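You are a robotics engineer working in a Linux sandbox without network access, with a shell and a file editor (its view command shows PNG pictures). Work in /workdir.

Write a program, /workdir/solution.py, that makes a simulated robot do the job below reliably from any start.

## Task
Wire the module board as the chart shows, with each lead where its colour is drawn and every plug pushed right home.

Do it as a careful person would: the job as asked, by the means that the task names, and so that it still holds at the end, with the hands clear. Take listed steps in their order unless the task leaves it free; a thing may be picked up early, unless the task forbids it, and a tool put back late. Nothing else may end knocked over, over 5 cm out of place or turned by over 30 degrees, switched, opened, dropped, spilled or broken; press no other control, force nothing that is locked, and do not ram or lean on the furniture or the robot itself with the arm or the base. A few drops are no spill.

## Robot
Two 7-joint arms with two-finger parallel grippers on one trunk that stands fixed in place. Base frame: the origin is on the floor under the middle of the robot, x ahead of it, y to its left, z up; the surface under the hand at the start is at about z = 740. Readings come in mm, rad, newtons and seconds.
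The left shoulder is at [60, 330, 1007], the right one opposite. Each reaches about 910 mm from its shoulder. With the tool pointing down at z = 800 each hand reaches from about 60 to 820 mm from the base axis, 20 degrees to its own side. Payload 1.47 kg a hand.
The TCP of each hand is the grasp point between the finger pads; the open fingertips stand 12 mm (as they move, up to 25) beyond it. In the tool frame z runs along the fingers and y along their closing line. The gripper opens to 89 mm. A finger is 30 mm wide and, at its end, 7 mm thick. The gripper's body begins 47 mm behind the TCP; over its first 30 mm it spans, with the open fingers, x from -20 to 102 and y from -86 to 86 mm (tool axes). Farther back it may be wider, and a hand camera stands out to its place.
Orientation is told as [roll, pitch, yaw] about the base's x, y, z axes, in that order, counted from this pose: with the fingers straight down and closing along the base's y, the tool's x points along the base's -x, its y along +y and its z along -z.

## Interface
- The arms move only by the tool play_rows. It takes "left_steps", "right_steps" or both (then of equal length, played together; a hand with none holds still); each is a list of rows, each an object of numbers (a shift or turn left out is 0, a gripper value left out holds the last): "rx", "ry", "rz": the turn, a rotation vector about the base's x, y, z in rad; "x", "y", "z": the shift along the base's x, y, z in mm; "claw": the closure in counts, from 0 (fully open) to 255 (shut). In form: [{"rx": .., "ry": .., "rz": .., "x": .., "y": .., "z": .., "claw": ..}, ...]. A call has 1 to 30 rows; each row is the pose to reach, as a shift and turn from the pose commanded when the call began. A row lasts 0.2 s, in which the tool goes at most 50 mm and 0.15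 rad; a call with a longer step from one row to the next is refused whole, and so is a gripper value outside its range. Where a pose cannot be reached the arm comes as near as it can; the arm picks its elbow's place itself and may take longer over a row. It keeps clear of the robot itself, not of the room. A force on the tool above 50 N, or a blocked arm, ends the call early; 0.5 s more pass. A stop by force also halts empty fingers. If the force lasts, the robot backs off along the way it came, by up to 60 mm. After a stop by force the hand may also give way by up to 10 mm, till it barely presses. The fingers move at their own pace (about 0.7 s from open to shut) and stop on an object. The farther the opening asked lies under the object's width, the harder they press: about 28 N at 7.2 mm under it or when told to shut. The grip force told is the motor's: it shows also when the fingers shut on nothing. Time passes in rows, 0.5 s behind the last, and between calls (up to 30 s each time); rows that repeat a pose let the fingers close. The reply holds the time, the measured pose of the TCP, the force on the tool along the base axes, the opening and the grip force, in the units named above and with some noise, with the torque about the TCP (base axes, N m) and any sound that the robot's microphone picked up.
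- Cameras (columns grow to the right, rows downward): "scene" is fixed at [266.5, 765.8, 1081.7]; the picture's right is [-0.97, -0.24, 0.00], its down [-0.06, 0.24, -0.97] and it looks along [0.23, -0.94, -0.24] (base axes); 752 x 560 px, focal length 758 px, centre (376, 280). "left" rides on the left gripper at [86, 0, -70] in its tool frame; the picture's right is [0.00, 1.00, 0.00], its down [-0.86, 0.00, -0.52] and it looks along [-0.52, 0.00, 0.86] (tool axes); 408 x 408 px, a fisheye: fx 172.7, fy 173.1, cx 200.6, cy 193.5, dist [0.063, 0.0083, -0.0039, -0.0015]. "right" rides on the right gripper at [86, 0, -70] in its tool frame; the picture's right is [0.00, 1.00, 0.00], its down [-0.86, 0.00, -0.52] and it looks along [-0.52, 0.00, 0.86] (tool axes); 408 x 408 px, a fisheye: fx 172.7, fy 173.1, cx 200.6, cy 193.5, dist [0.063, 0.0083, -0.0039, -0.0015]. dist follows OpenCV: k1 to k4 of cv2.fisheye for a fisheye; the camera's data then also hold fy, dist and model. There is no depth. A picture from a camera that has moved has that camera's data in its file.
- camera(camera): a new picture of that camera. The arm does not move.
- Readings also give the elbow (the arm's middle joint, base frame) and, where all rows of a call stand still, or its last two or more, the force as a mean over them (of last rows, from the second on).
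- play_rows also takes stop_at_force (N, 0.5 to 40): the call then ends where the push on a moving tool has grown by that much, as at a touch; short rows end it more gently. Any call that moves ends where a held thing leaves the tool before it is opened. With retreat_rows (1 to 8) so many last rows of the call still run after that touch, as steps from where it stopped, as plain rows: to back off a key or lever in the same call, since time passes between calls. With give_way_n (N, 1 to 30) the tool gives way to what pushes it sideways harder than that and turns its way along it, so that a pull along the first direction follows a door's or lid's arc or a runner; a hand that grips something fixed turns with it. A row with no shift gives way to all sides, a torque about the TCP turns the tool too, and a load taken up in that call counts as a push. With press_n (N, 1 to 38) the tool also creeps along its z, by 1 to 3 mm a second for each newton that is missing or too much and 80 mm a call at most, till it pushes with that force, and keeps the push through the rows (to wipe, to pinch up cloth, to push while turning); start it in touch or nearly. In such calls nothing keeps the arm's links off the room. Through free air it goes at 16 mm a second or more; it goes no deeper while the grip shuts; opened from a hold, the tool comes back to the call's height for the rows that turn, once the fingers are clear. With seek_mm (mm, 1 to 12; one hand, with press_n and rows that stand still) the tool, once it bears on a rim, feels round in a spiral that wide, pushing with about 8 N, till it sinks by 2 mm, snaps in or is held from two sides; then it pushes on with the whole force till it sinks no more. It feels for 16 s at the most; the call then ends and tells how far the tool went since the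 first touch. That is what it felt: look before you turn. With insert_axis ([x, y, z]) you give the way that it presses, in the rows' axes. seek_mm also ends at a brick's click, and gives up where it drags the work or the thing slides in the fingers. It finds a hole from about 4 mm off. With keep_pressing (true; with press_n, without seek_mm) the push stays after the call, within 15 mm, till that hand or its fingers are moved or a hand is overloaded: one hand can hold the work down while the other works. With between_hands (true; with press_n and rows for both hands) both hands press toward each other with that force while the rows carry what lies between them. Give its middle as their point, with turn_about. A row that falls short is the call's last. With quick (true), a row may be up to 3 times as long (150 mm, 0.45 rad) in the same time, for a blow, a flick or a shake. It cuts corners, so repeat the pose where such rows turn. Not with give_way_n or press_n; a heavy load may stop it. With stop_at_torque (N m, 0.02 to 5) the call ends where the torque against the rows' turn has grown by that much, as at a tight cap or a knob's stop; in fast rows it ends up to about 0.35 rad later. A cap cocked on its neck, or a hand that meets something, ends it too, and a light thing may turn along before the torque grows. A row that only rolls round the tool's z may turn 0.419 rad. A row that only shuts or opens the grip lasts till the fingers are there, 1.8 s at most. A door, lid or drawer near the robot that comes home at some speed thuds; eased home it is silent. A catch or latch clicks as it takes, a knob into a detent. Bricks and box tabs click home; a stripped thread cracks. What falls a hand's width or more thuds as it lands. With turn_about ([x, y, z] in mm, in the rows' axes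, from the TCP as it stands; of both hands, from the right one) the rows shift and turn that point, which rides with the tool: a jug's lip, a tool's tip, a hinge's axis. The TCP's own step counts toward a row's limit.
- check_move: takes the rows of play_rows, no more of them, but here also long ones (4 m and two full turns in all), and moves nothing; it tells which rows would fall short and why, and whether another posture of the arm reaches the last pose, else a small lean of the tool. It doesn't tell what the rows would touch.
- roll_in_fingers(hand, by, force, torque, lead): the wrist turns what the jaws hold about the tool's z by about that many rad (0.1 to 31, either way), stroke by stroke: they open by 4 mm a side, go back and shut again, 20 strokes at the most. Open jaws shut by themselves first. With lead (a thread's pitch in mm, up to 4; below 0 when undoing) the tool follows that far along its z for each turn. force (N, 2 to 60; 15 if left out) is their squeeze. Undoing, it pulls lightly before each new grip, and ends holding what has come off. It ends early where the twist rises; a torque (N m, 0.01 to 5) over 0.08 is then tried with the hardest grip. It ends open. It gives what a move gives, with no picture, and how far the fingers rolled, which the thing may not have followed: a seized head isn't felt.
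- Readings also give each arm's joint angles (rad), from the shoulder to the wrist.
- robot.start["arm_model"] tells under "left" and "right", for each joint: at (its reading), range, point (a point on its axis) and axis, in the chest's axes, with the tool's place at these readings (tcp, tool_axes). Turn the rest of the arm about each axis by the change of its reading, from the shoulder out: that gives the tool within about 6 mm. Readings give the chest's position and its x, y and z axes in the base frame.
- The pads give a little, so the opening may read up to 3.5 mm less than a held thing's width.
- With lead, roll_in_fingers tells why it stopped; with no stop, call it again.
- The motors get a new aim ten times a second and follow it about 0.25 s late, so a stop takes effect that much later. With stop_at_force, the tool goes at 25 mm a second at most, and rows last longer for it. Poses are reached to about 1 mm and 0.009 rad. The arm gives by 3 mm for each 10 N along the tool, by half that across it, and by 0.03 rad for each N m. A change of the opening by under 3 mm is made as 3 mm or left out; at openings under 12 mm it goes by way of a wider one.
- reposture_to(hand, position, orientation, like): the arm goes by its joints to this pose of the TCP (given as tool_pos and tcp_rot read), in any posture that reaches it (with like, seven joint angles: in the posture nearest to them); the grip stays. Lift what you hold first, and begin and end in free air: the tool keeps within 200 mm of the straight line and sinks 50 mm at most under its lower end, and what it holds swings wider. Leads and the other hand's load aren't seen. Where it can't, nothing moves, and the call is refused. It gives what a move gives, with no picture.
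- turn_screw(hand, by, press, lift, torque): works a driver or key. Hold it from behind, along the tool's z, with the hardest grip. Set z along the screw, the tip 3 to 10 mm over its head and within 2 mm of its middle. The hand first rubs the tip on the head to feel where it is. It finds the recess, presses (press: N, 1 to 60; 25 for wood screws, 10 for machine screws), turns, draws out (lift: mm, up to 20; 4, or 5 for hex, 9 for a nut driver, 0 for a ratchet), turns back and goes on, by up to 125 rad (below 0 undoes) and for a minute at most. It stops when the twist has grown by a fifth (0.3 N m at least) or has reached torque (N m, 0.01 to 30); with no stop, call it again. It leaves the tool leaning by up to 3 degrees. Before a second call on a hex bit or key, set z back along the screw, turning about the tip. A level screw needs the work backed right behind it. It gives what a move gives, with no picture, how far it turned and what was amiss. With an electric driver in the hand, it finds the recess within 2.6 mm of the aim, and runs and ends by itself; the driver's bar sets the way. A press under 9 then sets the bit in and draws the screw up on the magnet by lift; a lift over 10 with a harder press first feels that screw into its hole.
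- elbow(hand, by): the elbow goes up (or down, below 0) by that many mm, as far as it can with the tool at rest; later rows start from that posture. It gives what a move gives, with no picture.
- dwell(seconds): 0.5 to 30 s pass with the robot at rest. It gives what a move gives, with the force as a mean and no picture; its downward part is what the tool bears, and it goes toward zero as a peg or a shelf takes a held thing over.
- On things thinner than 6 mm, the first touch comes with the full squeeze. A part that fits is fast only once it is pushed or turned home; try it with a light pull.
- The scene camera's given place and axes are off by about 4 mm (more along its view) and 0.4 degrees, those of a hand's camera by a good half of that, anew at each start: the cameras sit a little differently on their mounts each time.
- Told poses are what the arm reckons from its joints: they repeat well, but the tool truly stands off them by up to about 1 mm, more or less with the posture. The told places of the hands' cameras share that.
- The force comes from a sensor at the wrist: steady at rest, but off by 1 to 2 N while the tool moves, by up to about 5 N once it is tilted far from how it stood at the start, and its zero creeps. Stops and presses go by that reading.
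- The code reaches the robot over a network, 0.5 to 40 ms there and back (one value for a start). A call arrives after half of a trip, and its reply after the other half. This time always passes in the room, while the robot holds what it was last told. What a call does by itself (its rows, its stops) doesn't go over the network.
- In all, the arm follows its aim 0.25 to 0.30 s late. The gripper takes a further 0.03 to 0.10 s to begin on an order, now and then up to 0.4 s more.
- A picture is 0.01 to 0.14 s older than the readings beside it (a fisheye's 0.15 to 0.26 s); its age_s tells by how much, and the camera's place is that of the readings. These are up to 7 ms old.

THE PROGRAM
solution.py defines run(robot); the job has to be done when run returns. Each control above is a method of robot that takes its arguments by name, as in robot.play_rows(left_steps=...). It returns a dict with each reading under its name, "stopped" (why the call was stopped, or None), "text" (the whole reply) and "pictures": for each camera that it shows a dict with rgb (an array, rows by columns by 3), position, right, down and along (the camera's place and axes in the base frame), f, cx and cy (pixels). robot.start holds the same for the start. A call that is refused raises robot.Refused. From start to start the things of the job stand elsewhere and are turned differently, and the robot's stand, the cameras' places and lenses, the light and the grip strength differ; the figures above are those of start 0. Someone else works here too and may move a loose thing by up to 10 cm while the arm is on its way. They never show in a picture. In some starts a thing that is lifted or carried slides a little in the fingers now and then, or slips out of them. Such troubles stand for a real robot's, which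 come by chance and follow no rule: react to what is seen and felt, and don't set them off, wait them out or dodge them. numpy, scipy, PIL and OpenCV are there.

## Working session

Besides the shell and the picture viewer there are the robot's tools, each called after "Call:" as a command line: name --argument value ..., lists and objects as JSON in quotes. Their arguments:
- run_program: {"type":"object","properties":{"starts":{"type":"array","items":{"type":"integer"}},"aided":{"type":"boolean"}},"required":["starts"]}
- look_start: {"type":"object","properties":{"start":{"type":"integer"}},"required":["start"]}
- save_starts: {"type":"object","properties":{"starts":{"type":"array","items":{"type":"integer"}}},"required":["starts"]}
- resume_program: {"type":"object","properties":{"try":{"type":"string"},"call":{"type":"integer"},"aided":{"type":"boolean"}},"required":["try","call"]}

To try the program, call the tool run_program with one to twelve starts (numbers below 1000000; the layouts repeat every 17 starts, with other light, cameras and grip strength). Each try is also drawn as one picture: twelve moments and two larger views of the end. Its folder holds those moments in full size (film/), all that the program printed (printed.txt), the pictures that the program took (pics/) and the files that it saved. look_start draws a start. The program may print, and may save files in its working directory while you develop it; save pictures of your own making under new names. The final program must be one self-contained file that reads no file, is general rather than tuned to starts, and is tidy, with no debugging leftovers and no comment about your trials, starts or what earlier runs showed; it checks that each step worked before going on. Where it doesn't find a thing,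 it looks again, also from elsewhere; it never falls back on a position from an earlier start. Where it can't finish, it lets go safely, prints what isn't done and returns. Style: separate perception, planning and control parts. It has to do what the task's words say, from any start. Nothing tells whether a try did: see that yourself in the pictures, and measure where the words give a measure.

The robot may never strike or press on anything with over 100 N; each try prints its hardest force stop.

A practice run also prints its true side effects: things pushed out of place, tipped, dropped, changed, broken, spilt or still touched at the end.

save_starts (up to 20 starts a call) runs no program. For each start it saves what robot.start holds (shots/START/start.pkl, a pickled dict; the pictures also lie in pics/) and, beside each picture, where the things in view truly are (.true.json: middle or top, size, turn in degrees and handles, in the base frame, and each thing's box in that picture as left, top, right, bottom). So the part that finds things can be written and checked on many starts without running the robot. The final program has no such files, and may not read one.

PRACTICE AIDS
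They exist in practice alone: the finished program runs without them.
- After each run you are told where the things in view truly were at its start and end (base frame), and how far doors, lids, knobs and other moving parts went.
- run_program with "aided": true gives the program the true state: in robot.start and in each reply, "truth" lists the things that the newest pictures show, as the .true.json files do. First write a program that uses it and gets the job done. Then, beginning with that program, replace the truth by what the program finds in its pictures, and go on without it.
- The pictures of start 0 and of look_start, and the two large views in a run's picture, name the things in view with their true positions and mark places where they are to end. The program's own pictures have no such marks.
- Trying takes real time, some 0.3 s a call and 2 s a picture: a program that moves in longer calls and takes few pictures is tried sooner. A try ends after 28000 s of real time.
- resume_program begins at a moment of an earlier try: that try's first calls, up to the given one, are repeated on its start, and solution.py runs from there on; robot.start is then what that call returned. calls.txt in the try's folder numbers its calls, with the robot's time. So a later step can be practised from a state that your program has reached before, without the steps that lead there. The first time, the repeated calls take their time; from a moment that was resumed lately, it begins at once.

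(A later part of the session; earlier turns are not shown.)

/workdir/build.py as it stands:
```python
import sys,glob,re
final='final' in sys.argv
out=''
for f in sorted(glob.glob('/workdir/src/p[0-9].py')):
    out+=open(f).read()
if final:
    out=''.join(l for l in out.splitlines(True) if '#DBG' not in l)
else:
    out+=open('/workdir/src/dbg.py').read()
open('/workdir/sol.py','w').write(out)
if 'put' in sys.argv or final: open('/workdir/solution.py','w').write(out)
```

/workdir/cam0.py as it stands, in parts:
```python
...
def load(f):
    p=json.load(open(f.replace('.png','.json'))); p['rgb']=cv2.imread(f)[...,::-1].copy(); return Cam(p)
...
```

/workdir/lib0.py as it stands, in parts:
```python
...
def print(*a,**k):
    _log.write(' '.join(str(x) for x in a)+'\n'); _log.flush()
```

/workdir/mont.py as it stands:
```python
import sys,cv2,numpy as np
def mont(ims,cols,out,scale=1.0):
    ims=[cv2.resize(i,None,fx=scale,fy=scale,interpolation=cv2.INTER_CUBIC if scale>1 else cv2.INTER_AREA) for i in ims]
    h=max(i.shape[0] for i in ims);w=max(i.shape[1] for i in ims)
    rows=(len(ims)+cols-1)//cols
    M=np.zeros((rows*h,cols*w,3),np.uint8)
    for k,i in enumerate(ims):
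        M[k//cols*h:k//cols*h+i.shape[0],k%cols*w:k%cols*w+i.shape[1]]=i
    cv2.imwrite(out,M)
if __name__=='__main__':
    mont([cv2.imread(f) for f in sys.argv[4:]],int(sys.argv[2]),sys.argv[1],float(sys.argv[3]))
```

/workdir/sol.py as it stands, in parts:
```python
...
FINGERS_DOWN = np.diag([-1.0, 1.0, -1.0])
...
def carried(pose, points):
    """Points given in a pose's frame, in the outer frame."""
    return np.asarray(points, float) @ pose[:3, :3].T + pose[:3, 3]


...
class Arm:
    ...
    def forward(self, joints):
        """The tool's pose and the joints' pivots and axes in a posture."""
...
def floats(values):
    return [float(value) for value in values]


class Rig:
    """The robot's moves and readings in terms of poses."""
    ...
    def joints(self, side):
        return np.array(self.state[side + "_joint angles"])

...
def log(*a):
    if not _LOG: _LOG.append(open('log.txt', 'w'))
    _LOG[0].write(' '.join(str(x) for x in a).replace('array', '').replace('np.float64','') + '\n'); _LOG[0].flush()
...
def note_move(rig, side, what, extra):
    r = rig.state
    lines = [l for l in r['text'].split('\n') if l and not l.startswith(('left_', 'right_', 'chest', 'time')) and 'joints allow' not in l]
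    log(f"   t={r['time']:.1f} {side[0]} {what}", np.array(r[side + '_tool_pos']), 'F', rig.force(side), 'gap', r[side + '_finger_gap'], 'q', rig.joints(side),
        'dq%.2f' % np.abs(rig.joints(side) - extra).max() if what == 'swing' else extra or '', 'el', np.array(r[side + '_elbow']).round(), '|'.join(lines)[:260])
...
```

```bash
cd /workdir && head -105 runs/010_start0/log.txt | cut -c1-230; grep -c . runs/010_start0/log.txt; grep -E "^(JOB|SETBACK|END|NO)" runs/010_start0/log.txt | head -20
```

```text
   t=1.4 l rows2 [ 451.3  101.6 1030.2] F [0.03 0.01 0.  ] gap 29.6 q [ 0.48 -0.08  0.04  1.95  0.01  1.28 -2.62]  el [  83.  315. 1303.] 
   t=2.7 r rows2 [ 413.1 -209.1 1028.9] F [0.06 0.04 0.03] gap 29.6 q [ 1.38 -0.58 -0.83  2.2  -0.43  1.38 -2.42]  el [  73. -467. 1271.] 
  PIC 1 left
  PIC 2 right
  PIC 3 scene
   t=7.5 r swing [ 406.3 -276.3 1080.8] F [ 0.1 -0.1 -0.2] gap 29.6 q [ 0.68 -0.67 -0.42  2.3  -0.21  1.26 -1.22] dq0.01 el [ -39. -437. 1267.] 
   t=9.6 r swing [ 400.3 -340.2 1100.4] F [ 0.1 -0.1 -0.5] gap 29.6 q [-0.03 -0.75 -0.01  2.4   0.01  1.15 -0.04] dq0.01 el [-102. -326. 1257.] 
   t=10.9 l swing [586.3  84.  890.1] F [ 0.3  0.1 -0.1] gap 29.6 q [ 0.19  0.35  0.29  1.88 -0.2   0.77 -2.76] dq0.02 el [ 202.  288. 1265.] 
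  PIC 4 left
   t=14.4 l swing [573.1  60.  895.1] F [ 0.3 -0.2  0. ] gap 29.6 q [ 0.36  0.31  0.15  1.92 -0.14  0.73 -1.24] dq0.03 el [ 188.  274. 1270.] 
   t=16.9 l swing [558.6  37.2 901. ] F [-0.2 -0.1  0.1] gap 29.6 q [ 0.48  0.28  0.07  1.95 -0.12  0.69  0.3 ] dq0.01 el [ 175.  266. 1274.] 
   t=19.3 l swing [543.7  14.7 910.2] F [0.2 0.  0. ] gap 29.6 q [ 0.62  0.25 -0.03  1.98 -0.08  0.66  1.84] dq0.02 el [ 161.  260. 1278.] 
  PIC 5 left
   t=22.0 l swing [542.5  50.5 958.9] F [0.7 0.3 0.4] gap 29.6 q [ 0.71  0.03 -0.14  2.24 -0.93  0.43  1.89] dq0.11 el [ 110.  296. 1298.] 
   t=23.7 l swing [464.9  48.2 960.2] F [ 0.9  0.  -1.1] gap 29.6 q [ 0.59 -0.19 -0.03  2.49 -1.8   0.22  1.97] dq0.02 el [  58.  333. 1305.] 
  PIC 6 left
   t=26.7 l swing [587.1  83.9 870.1] F [ 0.6 -0.3 -1.4] gap 29.6 q [-0.19  0.38  0.58  2.05 -2.72  0.1   2.49] dq0.01 el [ 212.  331. 1263.] 
  PIC 7 left
   t=29.4 l swing [ 542.4  247.1 1003.1] F [ 0.6 -0.1 -0.8] gap 29.6 q [-0.41  0.    0.42  1.98 -2.73 -0.56  2.59] dq0.22 el [ 114.  330. 1300.] 
   t=30.9 l swing [ 400.   339.7 1100. ] F [ 0.3 -0.1  0.4] gap 29.6 q [-1.08 -0.38  0.71  1.91 -2.74 -1.21  2.69] dq0.03 el [  56.  250. 1294.] 
   t=33.2 r swing [ 511.9 -283.2 1017.6] F [ 0.6 -0.4 -0.2] gap 29.6 q [-0.06 -0.26  0.2   2.23 -0.11  0.93 -1.43] dq0.03 el [  36. -318. 1303.] 
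   t=35.5 r swing [ 576.8 -175.9  889.7] F [ 0.2 -0.3  0.3] gap 29.6 q [-0.14  0.23  0.46  2.07 -0.2   0.7  -2.84] dq0.01 el [ 175. -323. 1282.] 
  PIC 8 right
   t=39.0 r swing [ 565.4 -151.   893. ] F [ 0.1 -0.2  0.1] gap 29.6 q [ 0.06  0.19  0.3   2.1  -0.15  0.67 -1.31] dq0.00 el [ 163. -308. 1286.] 
   t=41.5 r swing [ 552.8 -127.6  900.7] F [ 0.4 -0.2 -0.2] gap 29.6 q [ 0.23  0.15  0.17  2.14 -0.12  0.64  0.23] dq0.03 el [ 149. -300. 1289.] 
   t=43.9 r swing [ 539.7 -104.5  910. ] F [ 0.5 -0.1 -0.2] gap 29.6 q [ 0.37  0.1   0.08  2.17 -0.08  0.6   1.76] dq0.09 el [ 136. -296. 1293.] 
  PIC 9 right
   t=46.7 r swing [ 540.4 -138.7  965.7] F [ 0.7  0.  -0.1] gap 29.6 q [ 0.34 -0.12  0.06  2.4  -0.99  0.36  1.87] dq0.05 el [  74. -322. 1304.] 
   t=48.5 r swing [ 458.6 -131.6  960. ] F [0.7 0.4 0.1] gap 29.6 q [ 0.41 -0.35 -0.04  2.63 -1.89  0.13  1.96] dq0.03 el [  14. -352. 1300.] 
  PIC 10 right
   t=51.5 r swing [479.6 -94.2 903.6] F [0.3 0.  0.2] gap 29.6 q [ 0.27 -0.03 -0.    2.58 -1.16 -0.22  1.09] dq0.07 el [ 102. -319. 1302.] 
   t=53.3 r swing [ 576.8 -175.8  870.5] F [0.2 0.8 0. ] gap 29.6 q [ 0.1   0.28  0.07  2.57 -0.3  -0.58  0.09] dq0.02 el [ 189. -313. 1275.] 
  PIC 11 right
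BOARD [650.73 -49.71 777.35] 0.31 {'left': 5, 'right': 5, 'scene': 1} 0.09950740611522235 dict_values([8, 3])
MOUNTS {'left': ([ 0.52,  1.99, -2.17, -0.18,  0.06, -0.11]), 'right': ([ 1.43, -2.56, -2.99, -0.12, -0.22, -0.42]), 'scene': ([ 2.75, -1.26,  3.52, -0.19, -0.37, -0.14])}
   t=57.6 r swing [400.5 -51.1 881.3] F [ 0.6 -0.2  0. ] gap 29.6 q [ 0.67 -0.13  0.09  2.56 -0.78  0.46  1.42] dq0.09 el [  68. -318. 1304.] 
  PIC 12 right
   t=60.9 r swing [465.9 -51.8 903.5] F [ 0.3 -0.4 -0.1] gap 29.6 q [ 0.67  0.01  0.01  2.33 -0.55  0.59  0.09] dq0.04 el [ 102. -296. 1300.] 
   t=63.1 r swing [518.  -53.2 918.4] F [ 0.1 -0.6 -0.4] gap 29.6 q [ 0.57  0.14  0.04  2.09 -0.34  0.74 -1.23] dq0.02 el [ 137. -278. 1290.] 
   t=65.3 r swing [561.2 -50.1 931. ] F [-0.1  0.   0.1] gap 29.6 q [ 0.51  0.27  0.03  1.85 -0.12  0.87 -2.54] dq0.05 el [ 172. -266. 1275.] 
  PIC 13 right
  PIC 14 scene
SURVEY red [-127.  218.  -29.] h-12 p-0 m0.82 err [-1.8  0.   1.4] tilt 90
SURVEY red [-117.  263.  -29.] h-12 p-0 m0.82 err [-2.7 -0.3  1.4] tilt 90
SURVEY yellow [-93. -87. -29.] h-8 p-0 m0.83 err [-0.6  0.6  1.4] tilt 90
SURVEY yellow [ -99. -133.  -29.] h-8 p-0 m0.82 err [-0.4  1.   1.4] tilt 90
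SURVEY green [-151. -191.  -29.] h33 p-0 m0.84 err [ 0.3 -0.2  1.4] tilt 90
SURVEY green [-126. -229.  -29.] h33 p-0 m0.83 err [-0.3 -0.5  1.4] tilt 90
SURVEY blue [-93.  14. -29.] h-7 p-0 m0.84 err [-0.9  0.4  1.4] tilt 90
SURVEY blue [-87.  59. -29.] h-7 p-0 m0.84 err [-1.4  1.   1.4] tilt 90
SURVEY black [-131.  162.  -29.] h8 p-0 m0.82 err [-1.7 -0.5  1.4] tilt 90
SURVEY black [-125.  116.  -29.] h8 p-0 m0.82 err [-1.7  0.1  1.4] tilt 90
JOB t=66 real=44 blue [-93.  14. -29.] h-7 right lean30 open 30.0 -> 3 face0 turn-173 cost3.8
   t=71.8 r swing [542.8 -34.5 883.1] F [ 0.7 -0.2  0.2] gap 29.6 q [ 0.65  0.23 -0.04  2.14 -0.77  0.49 -1.78] dq0.03 el [ 156. -260. 1280.] 
  PIC 15 right
CLOSE blue [-92.  14. -29.] h-7 p-0 m0.85 err [-0.8  0.4  1.4] tilt 90
   t=73.9 r swing [543.1 -34.5 817.2] F [ 0.4 -0.4  0.3] gap 29.6 q [ 0.61  0.38 -0.03  2.13 -0.98  0.39 -1.56] dq0.02 el [ 189. -241. 1260.] 
  PIC 16 right
CLOSE blue [-92.  14. -29.] h-7 p-0 m0.86 err [-0.8  0.4  1.4] tilt 90
   t=76.0 r rows2 [543.  -34.7 817.5] F [ 0.37 -0.43  0.22] gap 29.6 q [ 0.61  0.38 -0.03  2.13 -0.98  0.39 -1.56]  el [ 189. -241. 1260.] 
   t=76.7 r rows1 [542.3 -34.  792.7] F [ 0.6 -0.4  0.2] gap 29.6 q [ 0.64  0.44 -0.06  2.11 -1.06  0.36 -1.46]  el [ 200. -230. 1250.] 
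   t=78.1 r rows4 [543.5 -36.  772.4] F [ 0.3 -0.2  0.2] gap 29.6 q [ 0.64  0.49 -0.08  2.1  -1.1   0.32 -1.43] {'stop_at_force': 6} el [ 209. -223. 1241.] 
   t=79.2 r rows2 [543.5 -36.  772.3] F [ 0.36 -0.24  0.29] gap 14.4 q [ 0.64  0.49 -0.08  2.09 -1.1   0.32 -1.43]  el [ 210. -223. 1241.] 
   t=80.7 r rows4 [542.  -35.2 817.3] F [ 0.  -0.7 -0.5] gap 14.0 q [ 0.6   0.37 -0.02  2.13 -0.99  0.39 -1.55]  el [ 189. -243. 1261.] 
   t=82.1 r swing [536.6 -23.8 828.6] F [ 0.5 -0.2  0.1] gap 14.0 q [ 0.65  0.44 -0.01  1.9  -0.37  0.75 -1.62] dq0.02 el [ 198. -226. 1249.] 
   t=83.4 r swing [529.  -20.7 836.1] F [ 0.1 -0.7  0.2] gap 14.0 q [ 0.58  0.45  0.    1.83 -0.    0.86 -1.43] dq0.03 el [ 207. -234. 1247.] 
   t=84.5 r swing [514.3 -20.1 843.1] F [-0.3 -0.2  0.2] gap 14.0 q [ 0.57  0.34 -0.03  2.04  0.38  0.66 -1.26] dq0.01 el [ 184. -253. 1266.] 
   t=86.0 r swing [492.9 -18.1 847.9] F [-0.2  0.3  0. ] gap 14.0 q [ 0.54  0.2   0.12  2.33  0.9   0.19 -1.22] dq0.02 el [ 152. -268. 1283.] 
REFUSED right it found no way there; nothing moved [ 0.87  0.29 -0.12  2.57  0.31 -0.51 -0.07]
SETBACK the arm was held up
   t=87.2 r rows2 [493.  -17.9 848. ] F [-0.37  0.56  0.29] gap 30.0 q [ 0.54  0.2   0.12  2.32  0.9   0.19 -1.22]  el [ 152. -268. 1283.] 
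   t=89.4 r swing [424.7  13.2 862.8] F [ 0.  -0.2  0.2] gap 30.0 q [ 0.77  0.09 -0.02  2.38  0.09  0.35  0.11] dq0.07 el [ 117. -276. 1294.] 
   t=91.7 r swing [400.2  -6.8 881.7] F [0.1 0.  0. ] gap 30.0 q [ 0.89 -0.02 -0.05  2.44 -0.78  0.52  1.48] dq0.02 el [  90. -296. 1301.] 
  PIC 17 right
   t=95.0 r swing [467.   -6.3 903.8] F [ 0.1 -0.5  0. ] gap 30.0 q [ 0.81  0.1  -0.04  2.2  -0.55  0.65  0.16] dq0.01 el [ 118. -273. 1293.] 
   t=97.2 r swing [518.   -7.8 918.9] F [ 0.  -0.6  0.2] gap 30.0 q [ 0.64  0.22  0.05  1.97 -0.36  0.79 -1.14] dq0.08 el [ 151. -259. 1281.] 
   t=99.4 r swing [561.   -6.1 931. ] F [ 0.  -0.3  0.3] gap 30.0 q [ 0.58  0.35  0.03  1.74 -0.14  0.92 -2.47] dq0.05 el [ 184. -247. 1264.] 
  PIC 18 right
  PIC 19 scene
SURVEY red [-127.  219.  -29.] h-12 p-0 m0.82 err [-1.7  0.4  1.4] tilt 90
SURVEY red [-117.  263.  -29.] h-13 p-0 m0.82 err [-2.5  0.1  1.4] tilt 90
SURVEY yellow [-93. -87. -29.] h-8 p-0 m0.82 err [-0.7  1.   1.4] tilt 90
SURVEY yellow [ -99. -132.  -29.] h-8 p-0 m0.81 err [-0.4  1.4  1.4] tilt 90
SURVEY green [-152. -190.  -29.] h33 p-0 m0.83 err [ 0.1 -0.   1.4] tilt 90
SURVEY green [-126. -229.  -29.] h33 p-0 m0.82 err [-0.5 -0.2  1.4] tilt 90
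SURVEY blue [-209.  -46.  -29.] h-94 p-0 m0.85 err [0.1 0.1 0.4] tilt 89
SURVEY blue [-78.  70. -29.] h-25 p-0 m0.82 err [-1.6  1.7  1.4] tilt 88
SURVEY black [-125.  117.  -29.] h8 p-0 m0.83 err [-1.9  0.3  1.4] tilt 90
SURVEY black [-130.  162.  -29.] h7 p-0 m0.82 err [-1.6 -0.1  1.4] tilt 90
JOB t=100 real=79 blue [-209.  -46.  -29.] h-94 right lean30 open 30.0 -> 3 face15 turn-70 cost2.2
   t=105.8 r swing [497.1 -37.9 894.8] F [ 0.2 -0.5  0.4] gap 30.0 q [ 0.67  0.35  0.01  1.8  -0.25  1.13 -1.52] dq0.01 el [ 176. -237. 1265.] 
   t=107.6 r swing [443.2 -82.1 883.1] F [ 0.  -0.5  0.4] gap 30.0 q [ 0.76  0.34 -0.01  1.85 -0.36  1.36 -0.6 ] dq0.01 el [ 168. -229. 1266.] 
  PIC 20 right
CLOSE blue [-209.  -46.  -29.] h-94 p-0 m0.86 err [0.1 0.1 0.4] tilt 89
   t=109.6 r swing [442.9 -81.4 816.9] F [ 0.4 -0.5  0.8] gap 30.0 q [ 0.75  0.45 -0.01  1.9  -0.38  1.22 -0.55] dq0.01 el [ 188. -212. 1248.] 
  PIC 21 right
CLOSE blue [-209.  -46.  -29.] h-94 p-0 m0.86 err [ 0.1 -0.1  0.4] tilt 89
   t=111.8 r rows2 [443.  -81.  817.4] F [ 0.27 -0.57  0.77] gap 30.0 q [ 0.75  0.45 -0.01  1.9  -0.38  1.21 -0.55]  el [ 188. -212. 1249.] 
   t=112.5 r rows1 [443.7 -82.1 793. ] F [ 0.2 -0.8  0.9] gap 30.0 q [ 0.74  0.49 -0.01  1.91 -0.38  1.16 -0.53]  el [ 196. -205. 1240.] 
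   t=113.9 r rows4 [443.1 -81.5 772.5] F [ 0.3 -0.7  0.6] gap 30.0 q [ 0.74  0.53 -0.01  1.92 -0.39  1.12 -0.52] {'stop_at_force': 6} el [ 203. -200. 1233.] 
   t=115.0 r rows2 [443.1 -81.5 772.4] F [ 0.32 -0.63  0.63] gap 14.0 q [ 0.74  0.53 -0.01  1.92 -0.39  1.12 -0.52]  el [ 203. -200. 1233.] 
   t=116.3 r rows4 [442.9 -81.2 817. ] F [ 0.2 -0.5  0.5] gap 14.0 q [ 0.74  0.45  0.    1.9  -0.38  1.21 -0.55]  el [ 188. -213. 1249.] 
   t=117.5 r swing [443.9 -69.6 832.7] F [-0.2 -0.2  0.2] gap 14.0 q [ 0.61  0.25  0.02  2.13 -0.1   0.89 -0.5 ] dq0.05 el [ 160. -259. 1278.] 
   t=118.8 r swing [438.3 -56.6 843.2] F [-0.2 -0.1  0. ] gap 14.0 q [ 0.57  0.06  0.05  2.46  0.18  0.38 -0.43] dq0.09 el [ 117. -290. 1296.] 
   t=120.3 r swing [427.7 -45.6 845.7] F [-0.3  0.3 -0.1] gap 14.0 q [ 0.79  0.08 -0.01  2.73  0.37 -0.34 -0.19] dq0.02 el [ 113. -277. 1295.] 
581
JOB t=66 real=44 blue [-93.  14. -29.] h-7 right lean30 open 30.0 -> 3 face0 turn-173 cost3.8
SETBACK the arm was held up
JOB t=100 real=79 blue [-209.  -46.  -29.] h-94 right lean30 open 30.0 -> 3 face15 turn-70 cost2.2
JOB t=144 real=125 blue [-73.  69. -20.] h-153 right lean30 open 30.0 -> 6 face15 turn-12 cost0.7
SETBACK the plug is not between the fingers
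JOB t=174 real=146 blue [-73.  68. -20.] h-153 right lean30 open 30.0 -> 6 face15 turn-12 cost0.7
SETBACK the plug is not between the fingers
JOB t=203 real=171 blue [-73.  69. -20.] h-154 right lean30 open 30.0 -> 6 face15 turn-11 cost0.7
SETBACK the plug is not between the fingers
JOB t=233 real=192 blue [-73.  70. -20.] h-154 right lean30 open 30.0 -> 6 face15 turn-11 cost0.7
SETBACK the plug is not between the fingers
JOB t=262 real=216 blue [-73.  70. -20.] h-154 right lean30 open 30.0 -> 6 face15 turn-11 cost0.7
SETBACK the plug is not between the fingers
JOB t=292 real=237 blue [-73.  70. -20.] h-155 right lean30 open 30.0 -> 6 face15 turn-10 cost0.7
SETBACK the plug is not between the fingers
JOB t=321 real=261 blue [-72.  70. -20.] h-155 right lean30 open 30.0 -> 6 face15 turn-9 cost0.7
SETBACK the plug is not between the fingers
JOB t=351 real=282 blue [-73.  70. -20.] h-156 right lean30 open 30.0 -> 6 face15 turn-9 cost0.7
SETBACK the plug is not between the fingers
JOB t=380 real=304 blue [-73.  70. -20.] h-156 right lean30 open 30.0 -> 6 face15 turn-9 cost0.7
```

```bash
cd /workdir && sed -n 106,160p runs/010_start0/log.txt | cut -c1-250 | grep -v "SURVEY [ryg]\|SURVEY bla"; cat > vw.py <<'EOF'
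import sys,pickle,cv2,numpy as np
from mont import mont
d=sys.argv[1]; cols=int(sys.argv[2]); sc=float(sys.argv[3]); ims=[]
for n in sys.argv[4:]:
    c,p,st,T=pickle.load(open(f'{d}/v{int(n):03d}.pkl','rb')); im=cv2.imdecode(p['rgb'],1)[...,::-1].copy()
    if c=='scene': im=cv2.resize(im,None,fx=408/560,fy=408/560,interpolation=cv2.INTER_AREA)
    cv2.putText(im,n,(2,14),0,.5,(0,255,255)); ims.append(im)
mont(ims,cols,'v/m.png',sc)
EOF
python3 vw.py runs/010_start0 4 1 21 22 23 24 25 26 27 28
```

```text
   t=121.9 r swing [418.4 -43.1 837.7] F [ 0.3  0.3 -0.2] gap 14.0 q [ 1.02  0.49  0.06  2.69  0.81 -1.09  0.01] dq0.01 el [ 153. -172. 1241.] 
   t=123.2 r swing [572.9  17.7 854.6] F [0.3 0.3 0. ] gap 14.0 q [ 0.88  0.63 -0.04  2.18  0.74 -0.77 -0.24] dq0.01 el [ 199. -165. 1212.] 
   t=124.1 r swing [627.2  17.8 834.7] F [ 0.1  0.2 -0.1] gap 14.0 q [ 0.81  0.76 -0.06  2.    0.65 -0.7  -0.22] dq0.02 el [ 228. -159. 1183.] 
   t=124.8 r rows1 [626.6  17.9 828.6] F [ 0.4  0.4 -0.2] gap 14.0 q [ 0.79  0.77 -0.05  2.    0.62 -0.72 -0.21]  el [ 232. -159. 1180.] 
  PIC 22 right
  PIC 23 scene
HOLD true-expected [-0.3 -0.5 -0.6] tilt 0 others [(([-53.,  68., -19.]), 57)]
   t=127.5 r rows5 [628.5  17.5 815.4] F [ 1.9 -0.4  4.5] gap 14.0 q [ 0.79  0.82 -0.05  1.98  0.61 -0.75 -0.18] {'stop_at_force': 8} el [ 238. -154. 1168.] 
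ENTER 10.6
   t=129.4 r rows7 [628.7  17.5 804. ] F [-3.04 -3.06 13.85] gap 14.0 q [ 0.78  0.86 -0.04  1.97  0.59 -0.79 -0.16] {'press_n': 22, 'insert_axis': [0, 0, -1]} el [ 244. -151. 1158.] heard: snap
PRESSED True [ 1.7 -0.4 -0.8]
   t=130.9 r rows2 [628.7  17.2 804.2] F [ 0.26 -0.22  1.54] gap 30.0 q [ 0.78  0.86 -0.04  1.97  0.59 -0.79 -0.16]  el [ 244. -152. 1159.] 
   t=132.3 r rows4 [563.1   1.  825.2] F [0.6 0.5 0.2] gap 30.0 q [ 0.82  0.69  0.    2.23  0.64 -0.87 -0.14]  el [ 215. -165. 1200.] 
   t=134.1 r swing [443.9 102.9 846.3] F [ 0.   0.2 -0.3] gap 30.0 q [ 0.85  0.33 -0.03  2.34 -0.11 -0.17  0.71] dq0.04 el [ 156. -222. 1267.] 
   t=135.8 r swing [400.7  -7.4 881.6] F [ 0.2 -0.1  0.2] gap 30.0 q [ 0.87 -0.03 -0.03  2.44 -0.78  0.51  1.48] dq0.01 el [  90. -297. 1301.] 
  PIC 24 right
   t=139.0 r swing [466.7  -6.5 903.4] F [-0.1 -0.3  0.1] gap 30.0 q [ 0.79  0.1  -0.03  2.2  -0.56  0.65  0.17] dq0.01 el [ 118. -273. 1293.] 
   t=141.2 r swing [518.8  -8.7 918.3] F [-0.2 -0.4  0.1] gap 30.0 q [ 0.62  0.23  0.07  1.97 -0.36  0.79 -1.15] dq0.09 el [ 153. -259. 1281.] 
   t=143.4 r swing [560.5  -5.6 931.6] F [-0.2 -0.3 -0.2] gap 30.0 q [ 0.59  0.35  0.02  1.73 -0.13  0.92 -2.47] dq0.04 el [ 184. -246. 1264.] 
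  PIC 25 right
  PIC 26 scene
SURVEY blue [-73.  69. -20.] h-153 p23 m0.88 err [-0.6  0.5  2.3] tilt 65
JOB t=144 real=125 blue [-73.  69. -20.] h-153 right lean30 open 30.0 -> 6 face15 turn-12 cost0.7
   t=149.2 r swing [576.8   6.9 914.7] F [-0.1 -0.2  0.7] gap 30.0 q [ 0.6   0.53 -0.01  1.47 -0.05  1.13 -1.18] dq0.01 el [ 220. -221. 1233.] 
   t=151.4 r swing [581.9  20.6 895.9] F [-0.5 -0.1  0.7] gap 30.0 q [ 0.64  0.72 -0.08  1.2   0.07  1.34  0.08] dq0.02 el [ 249. -195. 1193.] 
  PIC 27 right
CLOSE blue [-73.  69. -20.] h-153 p26 m0.87 err [-0.2  0.5  2.3] tilt 65
   t=153.5 r swing [580.3  19.8 830.8] F [-0.2  0.1  0.1] gap 30.0 q [ 0.64  0.73 -0.07  1.37  0.07  1.11  0.08] dq0.01 el [ 251. -192. 1189.] 
  PIC 28 right
CLOSE blue [-72.  68. -20.] h-153 p26 m0.86 err [0.  0.4 1.9] tilt 65
   t=155.6 r rows2 [580.7  19.7 831. ] F [-0.38 -0.07  0.59] gap 30.0 q [ 0.64  0.73 -0.07  1.37  0.07  1.11  0.08]  el [ 251. -193. 1190.] 
   t=156.5 r rows2 [580.7  20.4 805.1] F [-0.2 -0.4  0.9] gap 30.0 q [ 0.64  0.76 -0.07  1.4   0.07  1.04  0.08]  el [ 255. -189. 1183.] 
   t=157.8 r rows4 [581.   19.9 785.6] F [-0.4 -0.1  0.5] gap 30.0 q [ 0.64  0.79 -0.07  1.41  0.07  1.01  0.09] {'stop_at_force': 6} el [ 259. -185. 1175.] 
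   t=159.0 r rows2 [581.   19.8 785.6] F [-0.41 -0.2   0.63] gap 19.6 q [ 0.65  0.79 -0.07  1.41  0.07  1.01  0.09]  el [ 259. -185. 1175.] 
   t=160.1 r rows2 [581.   19.8 785.6] F [-0.45 -0.2   0.6 ] gap 29.6 q [ 0.65  0.79 -0.07  1.41  0.07  1.01  0.09]  el [ 259. -185. 1175.] 
   t=161.1 r rows2 [580.9  19.8 830. ] F [-0.5 -0.1 -0.3] gap 29.6 q [ 0.64  0.73 -0.07  1.38  0.06  1.1   0.09]  el [ 250. -192. 1190.] 
SETBACK the plug is not between the fingers
   t=162.0 r rows2 [581.   20.  830.3] F [-0.33  0.05  0.24] gap 29.6 q [ 0.64  0.73 -0.07  1.38  0.06  1.1   0.09]  el [ 250. -192. 1190.] 
   t=163.5 r swing [527.3 -51.7 882.7] F [0.5 0.1 0.7] gap 29.6 q [ 0.63  0.25 -0.02  2.03 -0.36  0.75  0.7 ] dq0.01 el [ 161. -258. 1278.] 
   t=165.1 r swing [400.9 -95.9 881.6] F [0.2 0.  0.4] gap 29.6 q [ 0.57 -0.23  0.08  2.68 -0.77  0.39  1.32] dq0.04 el [  44. -335. 1304.] 
  PIC 29 right
   t=168.3 r swing [467.2 -98.4 904.8] F [-0.3 -0.3  0.2] gap 29.6 q [ 0.66 -0.08 -0.07  2.43 -0.56  0.55  0.01] dq0.12 el [  84. -316. 1303.] 
   t=170.6 r swing [ 519.5 -100.2  920.5] F [ 0.1 -0.6  0.2] gap 29.6 q [ 0.63  0.06 -0.1   2.19 -0.31  0.69 -1.32] dq0.12 el [ 119. -294. 1297.] 
   t=172.8 r swing [561.1 -94.7 931.2] F [ 0.1 -0.1  0.5] gap 29.6 q [ 0.48  0.2  -0.01  1.94 -0.1   0.84 -2.62] dq0.01 el [ 158. -280. 1283.] 
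  PIC 30 right
  PIC 31 scene
```

View /workdir/v/m.png

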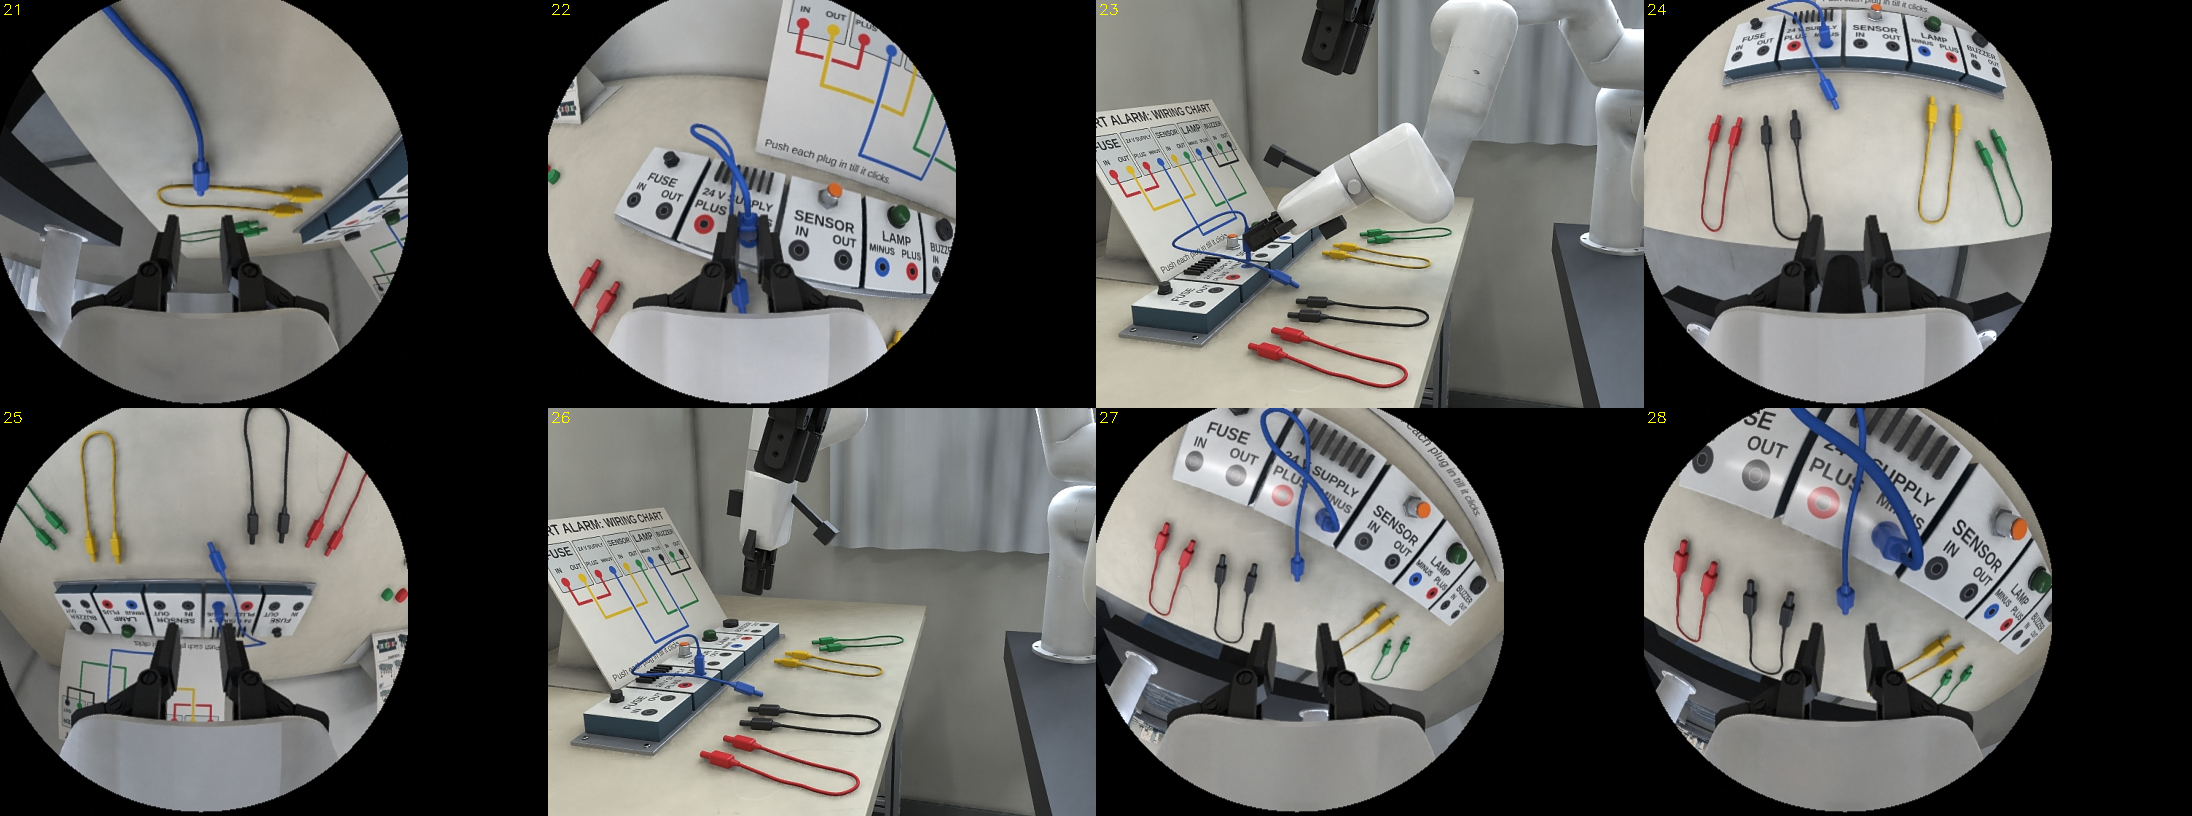

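```bash
cd /workdir && grep -n "refus\|Refus" runs/010_start0/calls.txt | head; sed -n 68,80p runs/010_start0/calls.txt | cut -c1-300
```

```text
68 87.2 s play_rows
69 89.4 s reposture_to
70 91.7 s reposture_to
71 92.7 s dwell
72 92.7 s camera
73 95.0 s reposture_to
74 97.2 s reposture_to
75 99.4 s reposture_to
76 100.4 s dwell
77 100.4 s camera
78 100.4 s camera
79 105.8 s reposture_to
80 107.6 s reposture_to
```

```bash
cd /workdir && sed -n 62,68p runs/010_start0/calls.txt | cut -c1-300; python3 build.py; (cat sol.py; cat <<'EOF'
def run(robot):
    st=pickle.loads(STATE)[3]; robot.start['arm_model']=st['arm_model']
    rig=Rig(robot); arm=rig.arms['right']
    q0=rig.joints('right'); log(q0)
    q1=np.array([ 0.87 , 0.29, -0.12,  2.57,  0.31, -0.51, -0.07])
    def go(q,tool=None,like=True):
        goal=arm.forward(q)[0] if tool is None else tool
        angles = Rotation.from_matrix(goal[:3, :3] @ FINGERS_DOWN).as_euler("xyz")
        try:
            rig.state=robot.reposture_to(hand='right',position=floats(goal[:3,3]),orientation=floats(angles),**({'like':floats(q)} if like else {}))
            note_move(rig,'right','swing',q); return True
        except robot.Refused as e: log('REF',q,e); return False
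    for t in np.linspace(0,1,9):
        T,P,A=arm.forward(q0+(q1-q0)*t); log(t,T[:3,3],P[4],P[6],carried(T,[100,0,-80]))
    for t in (1,.75,.5,.25):
        if go(q0+(q1-q0)*t): break
    for t in (.25,.5,.75,1):
        go(q0+(q1-q0)*t)
EOF
python3 -c "print('STATE=',repr(open('/workdir/runs/010_start0/state.pkl','rb').read()))") > solution.py
```

```text
62 79.2 s play_rows
63 80.7 s play_rows
64 82.1 s reposture_to
65 83.4 s reposture_to
66 84.5 s reposture_to
67 86.0 s reposture_to
68 87.2 s play_rows
```

Call:
resume_program --try "010_start0" --call 66

```text
start 0: the program ran to its end; ended at 93 s after 5 calls; force stops 0; side effects: wt blue lead b is still touched; picture: runs/011_start0/film.png
truly, at the start (base frame, mm): red lead middle [431.0, 213.0, 743.0]; red plug middle [535.0, 213.0, 747.0], turned -103.0 degrees; red plug middle [524.0, 168.0, 747.0], turned -103.0 degrees; yellow lead middle [456.0, -147.0, 743.0]; yellow plug middle [559.0, -138.0, 747.0], turned -98.0 degrees; yellow plug middle [553.0, -184.0, 747.0], turned -98.0 degrees; green lead middle [430.0, -316.0, 743.0]; green plug middle [500.0, -241.0, 747.0], turned -56.0 degrees; green plug middle [526.0, -279.0, 747.0], turned -56.0 degrees; black lead middle [425.0, 76.0, 743.0]; black plug middle [521.0, 112.0, 747.0], turned -83.0 degrees; black plug middle [527.0, 66.0, 747.0], turned -83.0 degrees; blue lead middle [463.0, -2.0, 743.0]; blue plug middle [565.0, 8.0, 747.0], turned -97.0 degrees; blue plug middle [559.0, -37.0, 747.0], turned -97.0 degrees
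truly, at the end (base frame, mm): red lead middle [431.0, 213.0, 743.0]; red plug middle [535.0, 213.0, 747.0], turned -103.0 degrees; red plug middle [524.0, 168.0, 747.0], turned -103.0 degrees; yellow lead middle [456.0, -147.0, 743.0]; yellow plug middle [559.0, -138.0, 747.0], turned -98.0 degrees; yellow plug middle [553.0, -184.0, 747.0], turned -98.0 degrees; green lead middle [430.0, -316.0, 743.0]; green plug middle [500.0, -241.0, 747.0], turned -56.0 degrees; green plug middle [526.0, -279.0, 747.0], turned -56.0 degrees; black lead middle [425.0, 76.0, 743.0]; black plug middle [521.0, 112.0, 747.0], turned -83.0 degrees; black plug middle [527.0, 66.0, 747.0], turned -83.0 degrees; blue lead middle [552.0, 59.0, 825.0]; blue plug middle [606.0, -22.0, 753.0], turned -126.0 degrees; blue plug middle [503.0, -7.0, 824.0], turned 119.0 degrees; spacer pillar middle [447.0, 475.0, 762.0], turned -90.0 degrees
```

```bash
cd /workdir && cat runs/011_start0/log.txt | cut -c1-220
```

```text
[ 0.57  0.34 -0.03  2.04  0.38  0.66 -1.26]
0.0 [514.32 -19.87 842.99] [ 437.25 -102.62 1075.18] [512.22 -59.06 987.56] [518.44  55.59 946.37]
0.125 [517.05 -17.82 833.82] [ 419.41  -99.93 1058.38] [501.98 -56.69 977.71] [526.83  55.95 938.04]
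0.25 [518.2  -16.4  827.51] [ 400.9   -98.72 1042.38] [490.31 -55.31 969.46] [532.69  53.4  933.9 ]
0.375 [517.65 -15.47 824.04] [ 381.83  -99.   1027.22] [477.24 -54.91 962.79] [535.54  48.21 933.71]
0.5 [515.27 -14.92 823.38] [ 362.33 -100.79 1012.96] [462.77 -55.48 957.69] [535.    40.63 937.07]
0.625 [510.92 -14.68 825.43] [ 342.52 -104.07  999.67] [446.96 -57.02 954.1 ] [530.84  30.89 943.45]
0.75 [504.49 -14.73 830.1 ] [ 322.51 -108.82  987.38] [429.83 -59.57 951.98] [523.    19.15 952.2 ]
0.875 [495.87 -15.09 837.24] [ 302.42 -115.02  976.15] [411.45 -63.17 951.27] [511.56   5.58 962.65]
1.0 [485.   -15.82 846.7 ] [ 282.36 -122.63  966.02] [391.89 -67.86 951.88] [496.79  -9.7  974.08]
   t=87.5 r swing [485.3 -16.  846.9] F [ 0.4  0.4 -0.2] gap 14.0 q [ 0.85  0.29 -0.1   2.57  0.32 -0.51 -0.08] dq0.02 el [ 152. -233. 1273.] 
   t=89.7 r swing [518.3 -16.7 827.3] F [-0.1 -0.3  0.1] gap 14.0 q [ 0.61  0.32 -0.02  2.17  0.34  0.36 -0.95] dq0.03 el [ 178. -249. 1268.] 
   t=90.8 r swing [515.2 -14.4 823.4] F [ 0.  -0.2  0.2] gap 14.0 q [ 0.73  0.31 -0.08  2.3   0.37  0.07 -0.68] dq0.02 el [ 168. -240. 1270.] 
   t=91.8 r swing [504.7 -15.  830.1] F [-0.3  0.  -0.3] gap 14.0 q [ 0.75  0.3  -0.02  2.42  0.48 -0.22 -0.51] dq0.15 el [ 162. -237. 1271.] 
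   t=93.1 r swing [485.7 -16.3 847.2] F [-0.1  0.2 -0.4] gap 14.0 q [ 0.86  0.29 -0.1   2.57  0.33 -0.51 -0.09] dq0.02 el [ 152. -232. 1273.] 
```

```bash
cd /workdir && python3 - <<'EOF'
s=open('solution.py').read()
s=s.replace("for t in (1,.75,.5,.25):\n        if go(q0+(q1-q0)*t): break\n    for t in (.25,.5,.75,1):\n        go(q0+(q1-q0)*t)","for t in (1,.9,.75,.5,.25):\n        if go(q0+(q1-q0)*t): break\n    go(q1)")
open('solution.py','w').write(s)
EOF
```

```text
(no output)
```

Call:
resume_program --try "010_start0" --call 67

```text
start 0: the program ran to its end; ended at 90 s after 4 calls; force stops 0; side effects: wt blue lead b is still touched; picture: runs/012_start0/film.png
truly, at the start (base frame, mm): red lead middle [431.0, 213.0, 743.0]; red plug middle [535.0, 213.0, 747.0], turned -103.0 degrees; red plug middle [524.0, 168.0, 747.0], turned -103.0 degrees; yellow lead middle [456.0, -147.0, 743.0]; yellow plug middle [559.0, -138.0, 747.0], turned -98.0 degrees; yellow plug middle [553.0, -184.0, 747.0], turned -98.0 degrees; green lead middle [430.0, -316.0, 743.0]; green plug middle [500.0, -241.0, 747.0], turned -56.0 degrees; green plug middle [526.0, -279.0, 747.0], turned -56.0 degrees; black lead middle [425.0, 76.0, 743.0]; black plug middle [521.0, 112.0, 747.0], turned -83.0 degrees; black plug middle [527.0, 66.0, 747.0], turned -83.0 degrees; blue lead middle [463.0, -2.0, 743.0]; blue plug middle [565.0, 8.0, 747.0], turned -97.0 degrees; blue plug middle [559.0, -37.0, 747.0], turned -97.0 degrees
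truly, at the end (base frame, mm): red lead middle [431.0, 213.0, 743.0]; red plug middle [535.0, 213.0, 747.0], turned -103.0 degrees; red plug middle [524.0, 168.0, 747.0], turned -103.0 degrees; yellow lead middle [456.0, -147.0, 743.0]; yellow plug middle [559.0, -138.0, 747.0], turned -98.0 degrees; yellow plug middle [553.0, -184.0, 747.0], turned -98.0 degrees; green lead middle [430.0, -316.0, 743.0]; green plug middle [500.0, -241.0, 747.0], turned -56.0 degrees; green plug middle [526.0, -279.0, 747.0], turned -56.0 degrees; black lead middle [425.0, 76.0, 743.0]; black plug middle [521.0, 112.0, 747.0], turned -83.0 degrees; black plug middle [527.0, 66.0, 747.0], turned -83.0 degrees; blue lead middle [583.0, 27.0, 824.0]; blue plug middle [612.0, -78.0, 752.0], turned -171.0 degrees; blue plug middle [502.0, -7.0, 824.0], turned 119.0 degrees; spacer pillar middle [447.0, 475.0, 762.0], turned -90.0 degrees
```

```bash
cd /workdir && cat runs/012_start0/log.txt | cut -c1-220
```

```text
[ 0.54  0.2   0.12  2.33  0.9   0.19 -1.22]
0.0 [493.59 -18.59 848.07] [ 354.65 -104.1  1048.28] [453.3  -81.62 977.86] [517.81  21.36 967.31]
0.125 [497.06 -27.9  841.19] [ 346.23 -104.62 1036.29] [449.14 -83.32 971.84] [522.76  13.17 959.73]
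0.25 [499.97 -34.49 836.97] [ 337.55 -105.65 1024.74] [444.24 -83.84 966.97] [525.9    6.06 955.65]
0.375 [501.96 -38.18 835.04] [ 328.65 -107.2  1013.66] [438.46 -83.2  963.03] [526.97   0.3  954.6 ]
0.5 [502.64 -38.92 835.01] [ 319.58 -109.26 1003.07] [431.64 -81.51 959.85] [525.76  -4.01 956.04]
0.625 [501.64 -36.79 836.5 ] [ 310.37 -111.84  993.  ] [423.67 -78.91 957.27] [522.11  -6.91 959.33]
0.75 [498.57 -32.   839.14] [ 301.07 -114.94  983.45] [414.43 -75.61 955.16] [516.    -8.63 963.84]
0.875 [493.11 -24.87 842.63] [ 291.72 -118.54  974.45] [403.85 -71.84 953.39] [507.49  -9.44 968.95]
1.0 [485.   -15.82 846.7 ] [ 282.36 -122.63  966.02] [391.89 -67.86 951.88] [496.79  -9.7  974.08]
REF [ 0.87  0.29 -0.12  2.57  0.31 -0.51 -0.07] it found no way there; nothing moved
REF [ 0.84  0.28 -0.1   2.55  0.37 -0.44 -0.18] it found no way there; nothing moved
   t=88.6 r swing [498.5 -32.  839.3] F [ 0.  -0.1 -0.1] gap 14.0 q [ 0.81  0.27 -0.07  2.5   0.48 -0.33 -0.38] dq0.03 el [ 152. -240. 1276.] 
   t=89.6 r swing [484.8 -16.2 846.5] F [0.2 0.  0. ] gap 14.0 q [ 0.87  0.29 -0.12  2.57  0.33 -0.5  -0.08] dq0.02 el [ 151. -231. 1273.] 
```

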